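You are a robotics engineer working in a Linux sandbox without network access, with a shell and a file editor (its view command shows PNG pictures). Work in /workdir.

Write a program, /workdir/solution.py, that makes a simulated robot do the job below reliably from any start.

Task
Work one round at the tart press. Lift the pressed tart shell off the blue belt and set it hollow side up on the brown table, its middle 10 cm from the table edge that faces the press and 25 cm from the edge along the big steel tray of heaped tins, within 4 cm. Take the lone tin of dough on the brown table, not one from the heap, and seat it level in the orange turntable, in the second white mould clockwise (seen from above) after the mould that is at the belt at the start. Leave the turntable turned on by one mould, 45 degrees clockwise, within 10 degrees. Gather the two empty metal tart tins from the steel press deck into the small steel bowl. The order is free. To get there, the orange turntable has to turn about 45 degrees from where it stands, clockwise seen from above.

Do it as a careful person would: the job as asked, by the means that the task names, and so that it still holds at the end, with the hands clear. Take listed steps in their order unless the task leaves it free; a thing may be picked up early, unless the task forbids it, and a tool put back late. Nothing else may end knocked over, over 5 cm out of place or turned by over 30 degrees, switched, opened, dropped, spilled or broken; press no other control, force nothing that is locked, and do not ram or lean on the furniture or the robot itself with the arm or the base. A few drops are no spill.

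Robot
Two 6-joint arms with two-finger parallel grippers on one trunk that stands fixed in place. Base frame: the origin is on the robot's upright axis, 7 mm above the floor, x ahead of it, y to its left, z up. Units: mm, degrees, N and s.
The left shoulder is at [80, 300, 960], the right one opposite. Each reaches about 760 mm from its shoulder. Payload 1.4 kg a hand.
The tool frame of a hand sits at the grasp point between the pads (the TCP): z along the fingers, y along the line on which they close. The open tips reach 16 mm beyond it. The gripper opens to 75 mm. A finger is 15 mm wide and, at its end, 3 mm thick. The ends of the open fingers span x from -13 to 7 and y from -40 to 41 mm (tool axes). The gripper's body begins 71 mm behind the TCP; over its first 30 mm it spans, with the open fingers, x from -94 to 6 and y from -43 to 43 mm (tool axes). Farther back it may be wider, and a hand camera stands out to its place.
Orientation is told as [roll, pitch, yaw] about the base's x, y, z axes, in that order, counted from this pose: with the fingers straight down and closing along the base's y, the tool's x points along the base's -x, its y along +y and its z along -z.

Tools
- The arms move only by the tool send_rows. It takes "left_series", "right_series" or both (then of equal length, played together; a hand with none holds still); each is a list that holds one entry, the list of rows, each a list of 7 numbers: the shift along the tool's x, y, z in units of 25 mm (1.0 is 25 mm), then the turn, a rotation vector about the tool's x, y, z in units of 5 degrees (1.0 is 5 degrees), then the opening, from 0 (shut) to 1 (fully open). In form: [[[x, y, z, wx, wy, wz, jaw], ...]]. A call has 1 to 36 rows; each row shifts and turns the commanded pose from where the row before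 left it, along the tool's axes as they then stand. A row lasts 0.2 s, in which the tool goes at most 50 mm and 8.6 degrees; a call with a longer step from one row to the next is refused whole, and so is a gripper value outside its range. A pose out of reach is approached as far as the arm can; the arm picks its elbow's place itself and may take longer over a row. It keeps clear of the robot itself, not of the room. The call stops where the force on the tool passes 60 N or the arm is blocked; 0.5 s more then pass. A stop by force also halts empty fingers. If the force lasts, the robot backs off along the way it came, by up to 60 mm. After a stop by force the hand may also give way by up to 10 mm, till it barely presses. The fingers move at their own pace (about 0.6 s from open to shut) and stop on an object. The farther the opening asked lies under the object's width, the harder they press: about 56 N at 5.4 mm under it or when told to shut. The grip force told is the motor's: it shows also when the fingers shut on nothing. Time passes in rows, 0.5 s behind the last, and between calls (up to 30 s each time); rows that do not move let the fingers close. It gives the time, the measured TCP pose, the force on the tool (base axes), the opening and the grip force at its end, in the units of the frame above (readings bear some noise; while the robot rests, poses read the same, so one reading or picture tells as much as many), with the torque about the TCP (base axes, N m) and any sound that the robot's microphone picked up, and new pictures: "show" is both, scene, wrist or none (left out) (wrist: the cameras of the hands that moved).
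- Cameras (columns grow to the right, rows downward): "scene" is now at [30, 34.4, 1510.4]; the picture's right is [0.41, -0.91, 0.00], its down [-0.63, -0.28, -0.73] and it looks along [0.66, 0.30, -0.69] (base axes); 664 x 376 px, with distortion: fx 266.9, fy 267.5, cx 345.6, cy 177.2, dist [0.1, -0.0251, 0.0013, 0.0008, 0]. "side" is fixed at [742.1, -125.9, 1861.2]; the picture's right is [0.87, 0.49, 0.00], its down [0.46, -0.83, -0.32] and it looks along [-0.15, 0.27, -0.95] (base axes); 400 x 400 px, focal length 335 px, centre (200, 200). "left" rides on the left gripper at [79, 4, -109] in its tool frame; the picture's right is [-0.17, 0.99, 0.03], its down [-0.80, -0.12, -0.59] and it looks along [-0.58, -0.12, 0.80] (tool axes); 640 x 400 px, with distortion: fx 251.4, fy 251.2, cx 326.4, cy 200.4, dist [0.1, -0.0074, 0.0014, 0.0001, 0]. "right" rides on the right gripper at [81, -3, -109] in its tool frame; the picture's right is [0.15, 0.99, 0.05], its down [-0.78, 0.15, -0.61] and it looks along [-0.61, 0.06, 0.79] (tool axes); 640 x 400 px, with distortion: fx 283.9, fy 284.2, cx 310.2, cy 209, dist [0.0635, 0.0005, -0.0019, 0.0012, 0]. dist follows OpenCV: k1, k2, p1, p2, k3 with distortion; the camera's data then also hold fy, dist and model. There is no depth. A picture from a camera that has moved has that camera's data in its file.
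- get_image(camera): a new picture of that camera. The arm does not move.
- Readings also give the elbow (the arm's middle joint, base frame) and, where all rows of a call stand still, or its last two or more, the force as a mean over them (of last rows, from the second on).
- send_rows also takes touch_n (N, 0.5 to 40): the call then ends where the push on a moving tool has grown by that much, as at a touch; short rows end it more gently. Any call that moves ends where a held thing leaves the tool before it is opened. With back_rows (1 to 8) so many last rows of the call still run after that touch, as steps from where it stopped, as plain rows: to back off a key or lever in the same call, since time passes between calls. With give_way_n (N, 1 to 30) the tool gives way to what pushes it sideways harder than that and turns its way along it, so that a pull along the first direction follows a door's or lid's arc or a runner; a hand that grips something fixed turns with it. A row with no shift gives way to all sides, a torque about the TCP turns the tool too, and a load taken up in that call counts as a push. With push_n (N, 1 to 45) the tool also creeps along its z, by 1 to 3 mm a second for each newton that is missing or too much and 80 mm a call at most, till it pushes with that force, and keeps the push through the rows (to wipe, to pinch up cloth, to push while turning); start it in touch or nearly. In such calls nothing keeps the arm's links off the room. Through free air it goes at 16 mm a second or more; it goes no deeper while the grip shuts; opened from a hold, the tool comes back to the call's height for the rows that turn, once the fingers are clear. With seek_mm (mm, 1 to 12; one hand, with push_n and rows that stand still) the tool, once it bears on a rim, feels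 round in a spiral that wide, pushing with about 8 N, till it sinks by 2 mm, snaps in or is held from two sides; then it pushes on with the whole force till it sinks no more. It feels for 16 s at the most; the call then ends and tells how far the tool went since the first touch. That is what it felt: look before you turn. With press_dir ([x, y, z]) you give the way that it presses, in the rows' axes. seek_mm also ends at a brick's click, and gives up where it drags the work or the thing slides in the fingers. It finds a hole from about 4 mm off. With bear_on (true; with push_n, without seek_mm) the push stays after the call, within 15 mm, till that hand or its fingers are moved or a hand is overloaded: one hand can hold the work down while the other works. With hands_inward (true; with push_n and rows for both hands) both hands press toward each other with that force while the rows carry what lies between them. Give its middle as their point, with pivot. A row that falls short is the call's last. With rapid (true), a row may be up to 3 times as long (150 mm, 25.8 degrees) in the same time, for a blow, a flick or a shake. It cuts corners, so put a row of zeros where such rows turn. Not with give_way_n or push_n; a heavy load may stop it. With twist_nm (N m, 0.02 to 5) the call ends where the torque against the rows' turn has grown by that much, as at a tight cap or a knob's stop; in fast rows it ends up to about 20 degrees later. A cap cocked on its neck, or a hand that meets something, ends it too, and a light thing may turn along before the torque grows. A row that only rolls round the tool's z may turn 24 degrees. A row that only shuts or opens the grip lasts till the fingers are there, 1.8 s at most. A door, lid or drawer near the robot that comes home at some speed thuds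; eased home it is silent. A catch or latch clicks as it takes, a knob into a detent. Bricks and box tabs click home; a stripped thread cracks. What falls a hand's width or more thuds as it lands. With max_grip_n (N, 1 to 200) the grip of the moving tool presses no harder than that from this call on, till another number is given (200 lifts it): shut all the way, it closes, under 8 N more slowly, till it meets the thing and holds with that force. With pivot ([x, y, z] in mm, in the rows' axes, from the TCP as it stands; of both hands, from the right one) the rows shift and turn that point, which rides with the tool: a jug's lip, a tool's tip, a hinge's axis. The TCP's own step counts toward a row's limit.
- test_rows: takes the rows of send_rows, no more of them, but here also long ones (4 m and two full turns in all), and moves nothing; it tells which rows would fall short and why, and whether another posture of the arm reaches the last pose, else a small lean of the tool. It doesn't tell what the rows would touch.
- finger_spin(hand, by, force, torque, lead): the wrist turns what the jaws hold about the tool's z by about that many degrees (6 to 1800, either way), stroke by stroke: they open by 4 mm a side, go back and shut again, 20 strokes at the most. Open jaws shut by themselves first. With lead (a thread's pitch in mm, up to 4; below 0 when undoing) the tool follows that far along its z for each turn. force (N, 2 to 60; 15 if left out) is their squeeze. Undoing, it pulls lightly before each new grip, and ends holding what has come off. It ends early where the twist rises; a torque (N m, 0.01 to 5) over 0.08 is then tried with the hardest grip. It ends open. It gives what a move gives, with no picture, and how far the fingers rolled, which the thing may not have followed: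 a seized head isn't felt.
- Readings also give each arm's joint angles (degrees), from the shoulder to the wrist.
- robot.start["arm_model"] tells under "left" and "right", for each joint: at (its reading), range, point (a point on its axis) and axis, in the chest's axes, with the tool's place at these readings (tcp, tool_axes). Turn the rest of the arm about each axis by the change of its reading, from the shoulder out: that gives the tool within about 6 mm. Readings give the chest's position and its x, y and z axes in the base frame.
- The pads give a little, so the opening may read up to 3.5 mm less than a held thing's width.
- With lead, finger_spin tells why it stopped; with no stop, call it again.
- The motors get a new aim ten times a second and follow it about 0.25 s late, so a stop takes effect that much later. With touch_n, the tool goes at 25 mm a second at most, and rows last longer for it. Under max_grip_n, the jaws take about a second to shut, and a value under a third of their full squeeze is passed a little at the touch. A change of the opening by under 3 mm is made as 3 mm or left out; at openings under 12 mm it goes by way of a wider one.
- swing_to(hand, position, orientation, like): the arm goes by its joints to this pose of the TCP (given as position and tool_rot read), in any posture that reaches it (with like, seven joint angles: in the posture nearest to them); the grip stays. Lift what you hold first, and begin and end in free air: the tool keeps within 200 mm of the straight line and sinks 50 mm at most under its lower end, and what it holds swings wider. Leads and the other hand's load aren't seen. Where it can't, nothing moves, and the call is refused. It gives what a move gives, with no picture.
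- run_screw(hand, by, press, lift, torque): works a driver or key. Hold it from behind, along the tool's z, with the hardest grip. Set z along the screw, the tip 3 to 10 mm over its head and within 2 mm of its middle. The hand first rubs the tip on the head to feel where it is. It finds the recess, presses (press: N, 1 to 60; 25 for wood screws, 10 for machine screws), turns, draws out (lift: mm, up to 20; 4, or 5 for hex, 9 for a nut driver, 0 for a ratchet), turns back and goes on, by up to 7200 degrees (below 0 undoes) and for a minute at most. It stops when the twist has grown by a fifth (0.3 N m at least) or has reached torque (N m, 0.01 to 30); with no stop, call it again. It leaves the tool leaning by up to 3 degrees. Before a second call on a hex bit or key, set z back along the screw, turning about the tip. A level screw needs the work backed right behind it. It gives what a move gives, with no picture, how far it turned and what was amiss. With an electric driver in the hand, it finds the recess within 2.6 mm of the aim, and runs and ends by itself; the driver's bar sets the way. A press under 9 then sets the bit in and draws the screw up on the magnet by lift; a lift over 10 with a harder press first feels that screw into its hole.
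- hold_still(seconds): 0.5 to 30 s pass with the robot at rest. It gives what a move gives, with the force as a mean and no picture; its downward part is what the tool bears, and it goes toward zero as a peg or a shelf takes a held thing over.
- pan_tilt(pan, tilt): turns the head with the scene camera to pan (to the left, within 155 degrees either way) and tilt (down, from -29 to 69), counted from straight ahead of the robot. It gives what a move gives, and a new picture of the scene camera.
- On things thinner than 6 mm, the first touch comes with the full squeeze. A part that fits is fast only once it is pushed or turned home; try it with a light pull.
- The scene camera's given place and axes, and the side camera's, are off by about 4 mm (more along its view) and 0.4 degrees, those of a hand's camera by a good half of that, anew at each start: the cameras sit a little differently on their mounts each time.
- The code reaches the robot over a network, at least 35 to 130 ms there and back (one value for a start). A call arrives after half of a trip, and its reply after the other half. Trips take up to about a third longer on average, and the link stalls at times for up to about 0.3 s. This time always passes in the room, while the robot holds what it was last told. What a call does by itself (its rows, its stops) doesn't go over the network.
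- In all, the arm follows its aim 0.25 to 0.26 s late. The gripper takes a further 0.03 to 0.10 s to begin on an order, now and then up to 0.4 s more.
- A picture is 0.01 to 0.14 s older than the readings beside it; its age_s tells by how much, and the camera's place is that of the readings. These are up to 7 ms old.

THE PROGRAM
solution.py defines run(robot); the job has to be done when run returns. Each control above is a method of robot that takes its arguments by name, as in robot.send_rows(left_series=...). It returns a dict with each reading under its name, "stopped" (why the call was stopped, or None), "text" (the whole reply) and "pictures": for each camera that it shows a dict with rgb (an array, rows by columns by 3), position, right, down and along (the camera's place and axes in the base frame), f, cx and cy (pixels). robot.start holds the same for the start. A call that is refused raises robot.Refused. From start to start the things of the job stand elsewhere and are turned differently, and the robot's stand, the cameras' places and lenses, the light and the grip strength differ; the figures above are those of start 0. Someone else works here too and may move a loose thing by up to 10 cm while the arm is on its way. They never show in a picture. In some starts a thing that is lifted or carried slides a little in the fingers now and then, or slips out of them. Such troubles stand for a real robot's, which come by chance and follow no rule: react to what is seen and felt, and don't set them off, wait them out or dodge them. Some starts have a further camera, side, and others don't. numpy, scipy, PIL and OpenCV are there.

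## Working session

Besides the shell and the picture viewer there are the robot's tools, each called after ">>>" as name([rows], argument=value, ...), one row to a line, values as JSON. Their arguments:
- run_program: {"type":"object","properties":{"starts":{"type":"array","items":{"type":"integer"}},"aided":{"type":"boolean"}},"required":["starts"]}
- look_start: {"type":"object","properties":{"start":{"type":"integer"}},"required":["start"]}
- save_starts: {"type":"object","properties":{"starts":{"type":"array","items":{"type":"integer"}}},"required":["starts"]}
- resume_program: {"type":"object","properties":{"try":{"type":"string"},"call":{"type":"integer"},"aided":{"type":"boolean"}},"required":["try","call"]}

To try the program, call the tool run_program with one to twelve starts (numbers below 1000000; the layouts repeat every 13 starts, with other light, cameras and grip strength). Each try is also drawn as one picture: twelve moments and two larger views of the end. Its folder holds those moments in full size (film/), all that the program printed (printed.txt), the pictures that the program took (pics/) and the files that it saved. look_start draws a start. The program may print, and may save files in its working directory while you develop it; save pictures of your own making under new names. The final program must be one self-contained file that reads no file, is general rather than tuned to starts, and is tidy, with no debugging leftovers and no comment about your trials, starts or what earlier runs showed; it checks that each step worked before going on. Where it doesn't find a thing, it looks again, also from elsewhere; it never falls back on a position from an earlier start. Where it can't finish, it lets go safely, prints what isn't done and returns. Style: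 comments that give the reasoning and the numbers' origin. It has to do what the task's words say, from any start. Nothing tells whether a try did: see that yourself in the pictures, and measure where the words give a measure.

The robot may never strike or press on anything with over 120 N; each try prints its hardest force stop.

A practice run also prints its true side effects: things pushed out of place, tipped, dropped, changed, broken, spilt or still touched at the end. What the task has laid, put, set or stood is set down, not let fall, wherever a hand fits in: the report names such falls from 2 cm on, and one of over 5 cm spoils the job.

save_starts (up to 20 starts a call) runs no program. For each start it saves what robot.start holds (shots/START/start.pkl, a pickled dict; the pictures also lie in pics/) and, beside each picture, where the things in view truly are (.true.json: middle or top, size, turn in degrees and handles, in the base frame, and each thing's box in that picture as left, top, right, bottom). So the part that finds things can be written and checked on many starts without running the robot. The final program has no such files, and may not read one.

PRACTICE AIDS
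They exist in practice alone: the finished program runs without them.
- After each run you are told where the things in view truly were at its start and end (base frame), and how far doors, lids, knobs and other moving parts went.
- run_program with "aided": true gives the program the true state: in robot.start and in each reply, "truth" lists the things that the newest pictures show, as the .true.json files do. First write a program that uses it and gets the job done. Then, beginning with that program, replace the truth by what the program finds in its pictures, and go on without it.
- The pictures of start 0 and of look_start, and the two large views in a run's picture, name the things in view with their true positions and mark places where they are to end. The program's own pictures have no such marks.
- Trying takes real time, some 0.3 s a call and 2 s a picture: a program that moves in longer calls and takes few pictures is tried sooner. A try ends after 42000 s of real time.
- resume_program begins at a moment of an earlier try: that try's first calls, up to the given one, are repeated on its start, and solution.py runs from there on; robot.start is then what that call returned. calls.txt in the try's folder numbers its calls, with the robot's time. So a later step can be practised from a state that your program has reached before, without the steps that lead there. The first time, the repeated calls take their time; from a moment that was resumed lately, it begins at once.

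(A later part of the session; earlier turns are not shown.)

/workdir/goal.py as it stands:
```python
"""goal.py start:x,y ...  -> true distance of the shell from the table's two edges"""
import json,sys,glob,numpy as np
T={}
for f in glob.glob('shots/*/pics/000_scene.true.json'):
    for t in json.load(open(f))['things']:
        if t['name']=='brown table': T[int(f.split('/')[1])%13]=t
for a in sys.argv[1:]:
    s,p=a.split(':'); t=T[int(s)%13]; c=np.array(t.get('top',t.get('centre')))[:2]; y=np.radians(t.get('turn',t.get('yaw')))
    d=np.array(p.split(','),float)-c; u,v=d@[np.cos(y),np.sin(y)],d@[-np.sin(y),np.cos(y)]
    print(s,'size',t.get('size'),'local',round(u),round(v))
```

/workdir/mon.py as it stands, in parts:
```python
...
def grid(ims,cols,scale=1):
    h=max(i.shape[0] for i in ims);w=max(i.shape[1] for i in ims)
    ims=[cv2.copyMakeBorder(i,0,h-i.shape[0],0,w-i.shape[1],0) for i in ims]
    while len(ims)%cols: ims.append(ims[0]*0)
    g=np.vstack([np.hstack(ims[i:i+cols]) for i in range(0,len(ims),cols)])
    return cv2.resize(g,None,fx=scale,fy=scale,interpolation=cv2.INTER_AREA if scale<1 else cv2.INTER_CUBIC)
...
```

View /workdir/tmp/a.png

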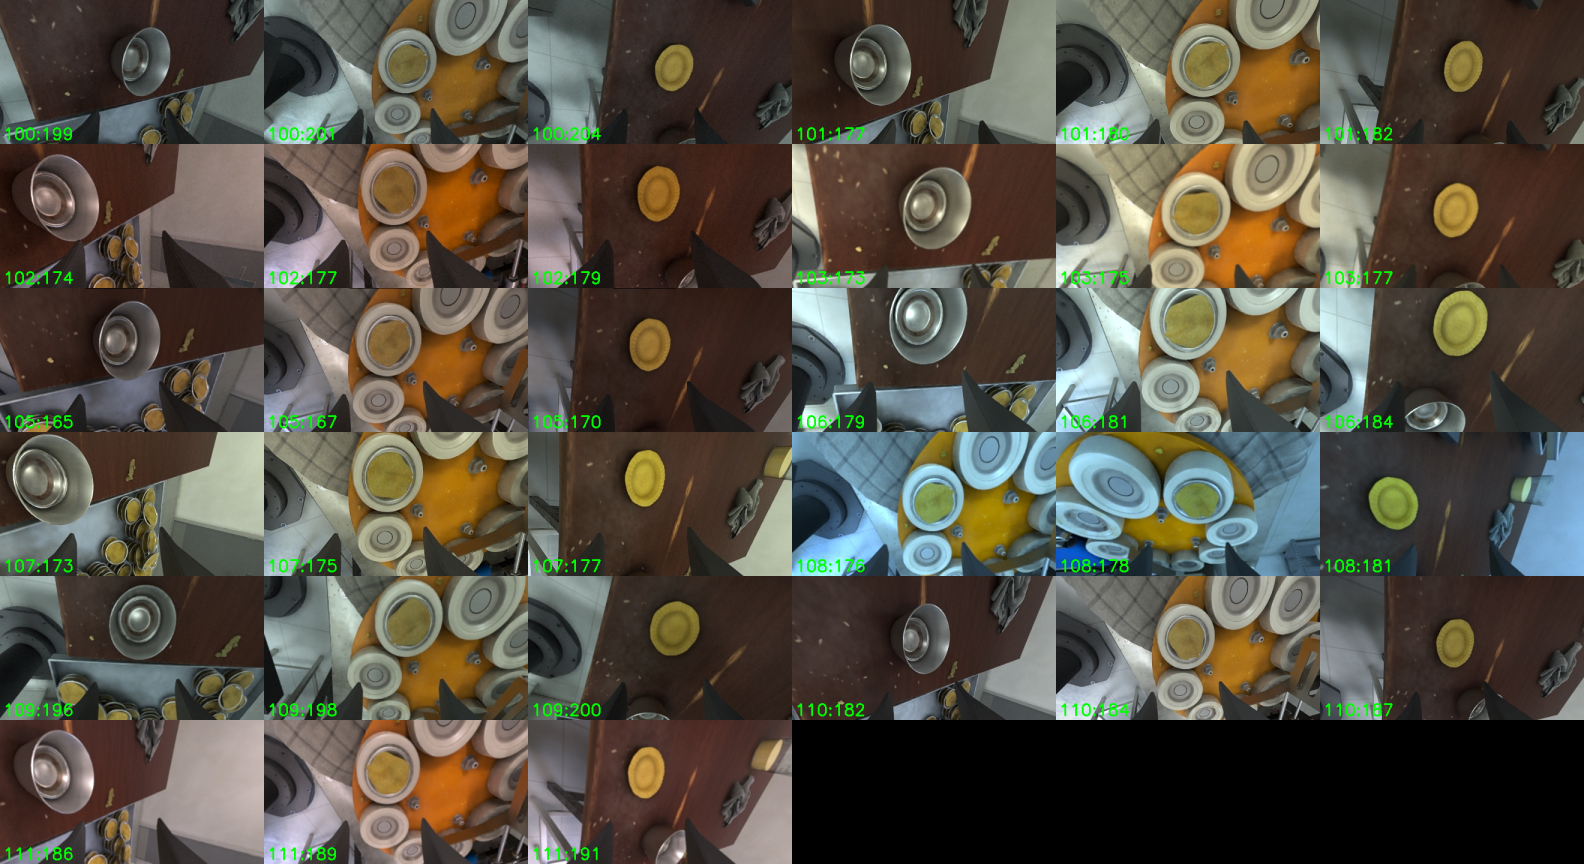

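>>> run_program(starts=[112,117,130])

```text
start 112: the program ran to its end; ended at 265 s after 148 calls; force stops 0; side effects: none; picture: runs/035_start112/film.png
truly, at the start (base frame, mm): tart shell middle [816.0, 228.0, 875.0], turned -146.0 degrees; brown table top [753.0, -81.0, 810.0], turned -139.0 degrees; tin of dough middle [679.0, 54.0, 817.0], turned -83.0 degrees; front mould top [475.0, 420.0, 867.0], turned -139.0 degrees; orange turntable middle [572.0, 514.0, 850.0], turned to -0.0 degrees (shut 0.0, open 360.0); browned tart tin middle [552.0, 273.0, 816.0], turned -139.0 degrees; small steel bowl middle [659.0, -163.0, 840.0], turned 148.0 degrees; browned tart tin middle [653.0, 277.0, 816.0], turned -64.0 degrees; tin of dough middle [353.0, -299.0, 843.0], turned 46.0 degrees; tin of dough middle [305.0, -268.0, 827.0], turned 116.0 degrees; tin of dough middle [282.0, -249.0, 833.0], turned -76.0 degrees; tin of dough middle [294.0, -324.0, 808.0], turned -1.0 degrees; tin of dough middle [353.0, -266.0, 822.0], turned -177.0 degrees; tin of dough middle [339.0, -382.0, 837.0], turned 134.0 degrees; tin of dough middle [387.0, -341.0, 842.0], turned 86.0 degrees; tin of dough middle [340.0, -382.0, 822.0], turned -138.0 degrees
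truly, at the end (base frame, mm): tart shell middle [714.0, 41.0, 817.0], turned -159.0 degrees; brown table top [753.0, -81.0, 810.0], turned -139.0 degrees; tin of dough middle [439.0, 514.0, 874.0], turned -92.0 degrees; front mould top [437.0, 513.0, 867.0], turned 177.0 degrees; orange turntable middle [572.0, 514.0, 850.0], turned to 43.5 degrees (shut 0.0, open 360.0); browned tart tin middle [656.0, -161.0, 820.0], turned 161.0 degrees; small steel bowl middle [656.0, -160.0, 840.0], turned 149.0 degrees; browned tart tin middle [657.0, -164.0, 826.0], turned -141.0 degrees; tin of dough middle [353.0, -299.0, 843.0], turned 46.0 degrees; tin of dough middle [305.0, -268.0, 827.0], turned 116.0 degrees; tin of dough middle [282.0, -249.0, 833.0], turned -76.0 degrees; tin of dough middle [294.0, -324.0, 808.0], turned -1.0 degrees; tin of dough middle [353.0, -266.0, 822.0], turned -177.0 degrees; tin of dough middle [300.0, -322.0, 793.0], turned 65.0 degrees; tin of dough middle [339.0, -382.0, 837.0], turned 134.0 degrees; tin of dough middle [387.0, -341.0, 842.0], turned 86.0 degrees
truly, parts that move: orange turntable turns from 0 (shut) to 360 (open) degrees: -0 at the start, -0 to 43.5 on the way, 43.5 at the end; third ejector pin slides from 0 (shut) to 14 (open) mm: -0 at the start, -0 to -0 on the way, -0 at the end; second ejector pin slides from 0 (shut) to 14 (open) mm: -0 at the start, -0 to -0 on the way, -0 at the end
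Trouble: the second empty tin does not show where it was.
The round is done.

start 117: the program ran to its end; ended at 268 s after 158 calls; force stops 0; side effects: none; picture: runs/035_start117/film.png
truly, at the start (base frame, mm): tart shell middle [767.0, 242.0, 859.0], turned -144.0 degrees; brown table top [718.0, -60.0, 793.0], turned -138.0 degrees; tin of dough middle [645.0, 74.0, 801.0], turned -23.0 degrees; front mould top [428.0, 435.0, 851.0], turned -138.0 degrees; orange turntable middle [523.0, 531.0, 834.0], turned to -0.0 degrees (shut 0.0, open 360.0); browned tart tin middle [484.0, 299.0, 800.0], turned 138.0 degrees; small steel bowl middle [590.0, -85.0, 824.0], turned -45.0 degrees; browned tart tin middle [600.0, 309.0, 800.0], turned -139.0 degrees; tin of dough middle [430.0, -332.0, 849.0], turned -56.0 degrees; tin of dough middle [381.0, -267.0, 841.0], turned -107.0 degrees; tin of dough middle [396.0, -274.0, 816.0], turned 4.0 degrees; tin of dough middle [358.0, -328.0, 826.0], turned 87.0 degrees; tin of dough middle [437.0, -345.0, 835.0], turned 85.0 degrees; tin of dough middle [439.0, -317.0, 820.0], turned 151.0 degrees; tin of dough middle [367.0, -318.0, 806.0], turned -145.0 degrees; tin of dough middle [441.0, -320.0, 806.0], turned -128.0 degrees
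truly, at the end (base frame, mm): tart shell middle [698.0, 58.0, 801.0], turned -153.0 degrees; brown table top [718.0, -60.0, 793.0], turned -138.0 degrees; tin of dough middle [388.0, 530.0, 858.0], turned -19.0 degrees; front mould top [388.0, 530.0, 851.0], turned 177.0 degrees; orange turntable middle [523.0, 531.0, 834.0], turned to 45.1 degrees (shut 0.0, open 360.0); browned tart tin middle [581.0, -78.0, 804.0], turned 75.0 degrees; small steel bowl middle [581.0, -79.0, 824.0], turned -48.0 degrees; browned tart tin middle [580.0, -78.0, 808.0], turned 146.0 degrees; tin of dough middle [430.0, -332.0, 849.0], turned -56.0 degrees; tin of dough middle [381.0, -267.0, 841.0], turned -107.0 degrees; tin of dough middle [396.0, -274.0, 816.0], turned 4.0 degrees; tin of dough middle [358.0, -328.0, 826.0], turned 87.0 degrees; tin of dough middle [437.0, -345.0, 835.0], turned 85.0 degrees; tin of dough middle [439.0, -317.0, 820.0], turned 151.0 degrees; tin of dough middle [367.0, -318.0, 806.0], turned -145.0 degrees; tin of dough middle [441.0, -320.0, 806.0], turned -128.0 degrees
truly, parts that move: orange turntable turns from 0 (shut) to 360 (open) degrees: -0 at the start, -0 to 45.1 on the way, 45.1 at the end; third ejector pin slides from 0 (shut) to 14 (open) mm: -0 at the start, -0 to -0 on the way, -0 at the end; second ejector pin slides from 0 (shut) to 14 (open) mm: -0 at the start, -0 to -0 on the way, -0 at the end
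Trouble: the tart shell does not show where it was.
The round is done.

start 130: the program ran to its end; ended at 249 s after 143 calls; force stops 0; side effects: none; picture: runs/035_start130/film.png
truly, at the start (base frame, mm): tart shell middle [767.0, 242.0, 859.0], turned -144.0 degrees; brown table top [718.0, -60.0, 793.0], turned -138.0 degrees; tin of dough middle [645.0, 74.0, 801.0], turned -23.0 degrees; front mould top [428.0, 435.0, 851.0], turned -138.0 degrees; orange turntable middle [523.0, 531.0, 834.0], turned to -0.0 degrees (shut 0.0, open 360.0); browned tart tin middle [484.0, 299.0, 800.0], turned 138.0 degrees; small steel bowl middle [590.0, -85.0, 824.0], turned -45.0 degrees; browned tart tin middle [600.0, 309.0, 800.0], turned -139.0 degrees; tin of dough middle [430.0, -332.0, 849.0], turned -56.0 degrees; tin of dough middle [381.0, -267.0, 841.0], turned -107.0 degrees; tin of dough middle [396.0, -274.0, 816.0], turned 4.0 degrees; tin of dough middle [358.0, -328.0, 826.0], turned 87.0 degrees; tin of dough middle [437.0, -345.0, 835.0], turned 85.0 degrees; tin of dough middle [439.0, -317.0, 820.0], turned 151.0 degrees; tin of dough middle [367.0, -318.0, 806.0], turned -145.0 degrees; tin of dough middle [441.0, -320.0, 806.0], turned -128.0 degrees
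truly, at the end (base frame, mm): tart shell middle [696.0, 61.0, 801.0], turned -162.0 degrees; brown table top [718.0, -60.0, 793.0], turned -138.0 degrees; tin of dough middle [388.0, 529.0, 858.0], turned -32.0 degrees; front mould top [388.0, 530.0, 851.0], turned 177.0 degrees; orange turntable middle [523.0, 531.0, 834.0], turned to 45.1 degrees (shut 0.0, open 360.0); browned tart tin middle [588.0, -84.0, 804.0], turned 89.0 degrees; small steel bowl middle [588.0, -84.0, 824.0], turned -45.0 degrees; browned tart tin middle [587.0, -82.0, 810.0], turned 143.0 degrees; tin of dough middle [430.0, -332.0, 849.0], turned -56.0 degrees; tin of dough middle [381.0, -267.0, 841.0], turned -107.0 degrees; tin of dough middle [396.0, -274.0, 816.0], turned 4.0 degrees; tin of dough middle [358.0, -328.0, 826.0], turned 87.0 degrees; tin of dough middle [437.0, -345.0, 835.0], turned 85.0 degrees; tin of dough middle [439.0, -317.0, 820.0], turned 151.0 degrees; tin of dough middle [367.0, -318.0, 806.0], turned -145.0 degrees; tin of dough middle [441.0, -320.0, 806.0], turned -128.0 degrees
truly, parts that move: orange turntable turns from 0 (shut) to 360 (open) degrees: -0 at the start, -0 to 45.1 on the way, 45.1 at the end; third ejector pin slides from 0 (shut) to 14 (open) mm: -0 at the start, -0 to -0 on the way, -0 at the end; second ejector pin slides from 0 (shut) to 14 (open) mm: -0 at the start, -0 to -0 on the way, -0 at the end
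The round is done.
```

```bash
cd /workdir && md5sum solution.py runs/034_start100/solution.py runs/035_start130/solution.py && grep -c "DEV HARNESS" solution.py; python3 goal.py 112:714,41 117:698,58 130:696,61 111:714,46 84:684,107; grep -H Trouble runs/03[45]_*/printed.txt; python3 - <<'EOF'
import glob,cv2,mon
f=sorted(glob.glob('runs/034_start110/pics/*_left.png'))
ims=[]
for g in f[6:16]+f[-10:]:
    im=cv2.imread(g); cv2.putText(im,g[-12:-9],(5,390),0,1.4,(0,255,0),3); ims.append(im)
cv2.imwrite('tmp/b.png',mon.grid(ims,5,0.5))
EOF
```

```text
490f82a8f7c8b078392a489b452ef555  solution.py
490f82a8f7c8b078392a489b452ef555  runs/034_start100/solution.py
490f82a8f7c8b078392a489b452ef555  runs/035_start130/solution.py
0
112 size [340.0, 340.0] local -51 -118
117 size [340.0, 340.0] local -64 -101
130 size [340.0, 340.0] local -65 -105
111 size [340.0, 340.0] local -50 -120
84 size [340.0, 340.0] local -60 -101
runs/034_start100/printed.txt:Trouble: the first empty tin does not show where it was.
runs/034_start100/printed.txt:Trouble: the tin of dough does not show where it was.
runs/034_start106/printed.txt:Trouble: the first empty tin does not show where it was.
runs/034_start109/printed.txt:Trouble: the tart shell does not show where it was.
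runs/035_start112/printed.txt:Trouble: the second empty tin does not show where it was.
runs/035_start117/printed.txt:Trouble: the tart shell does not show where it was.
```

View /workdir/tmp/b.png

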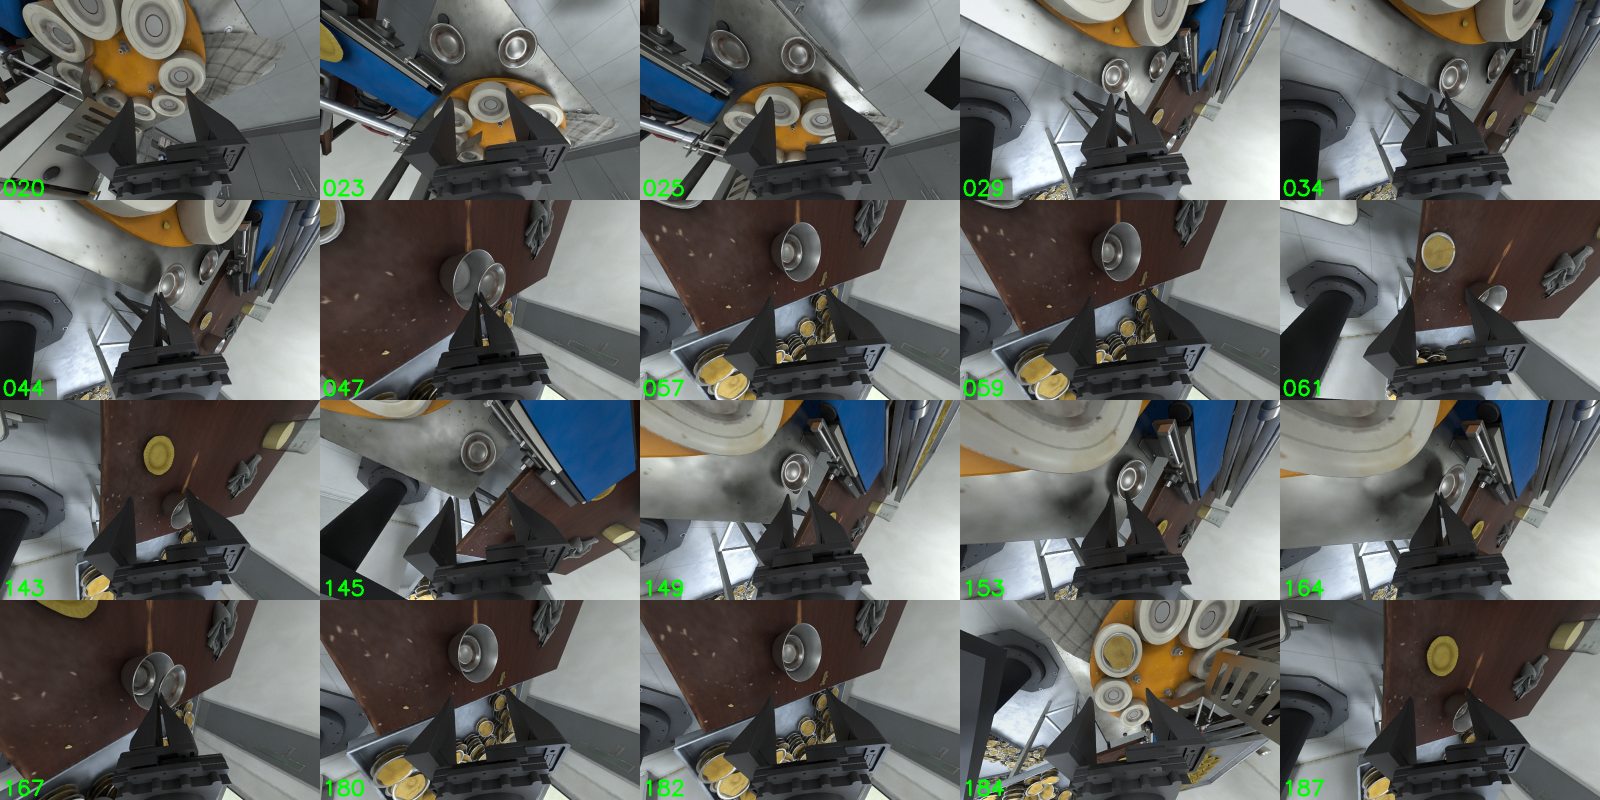

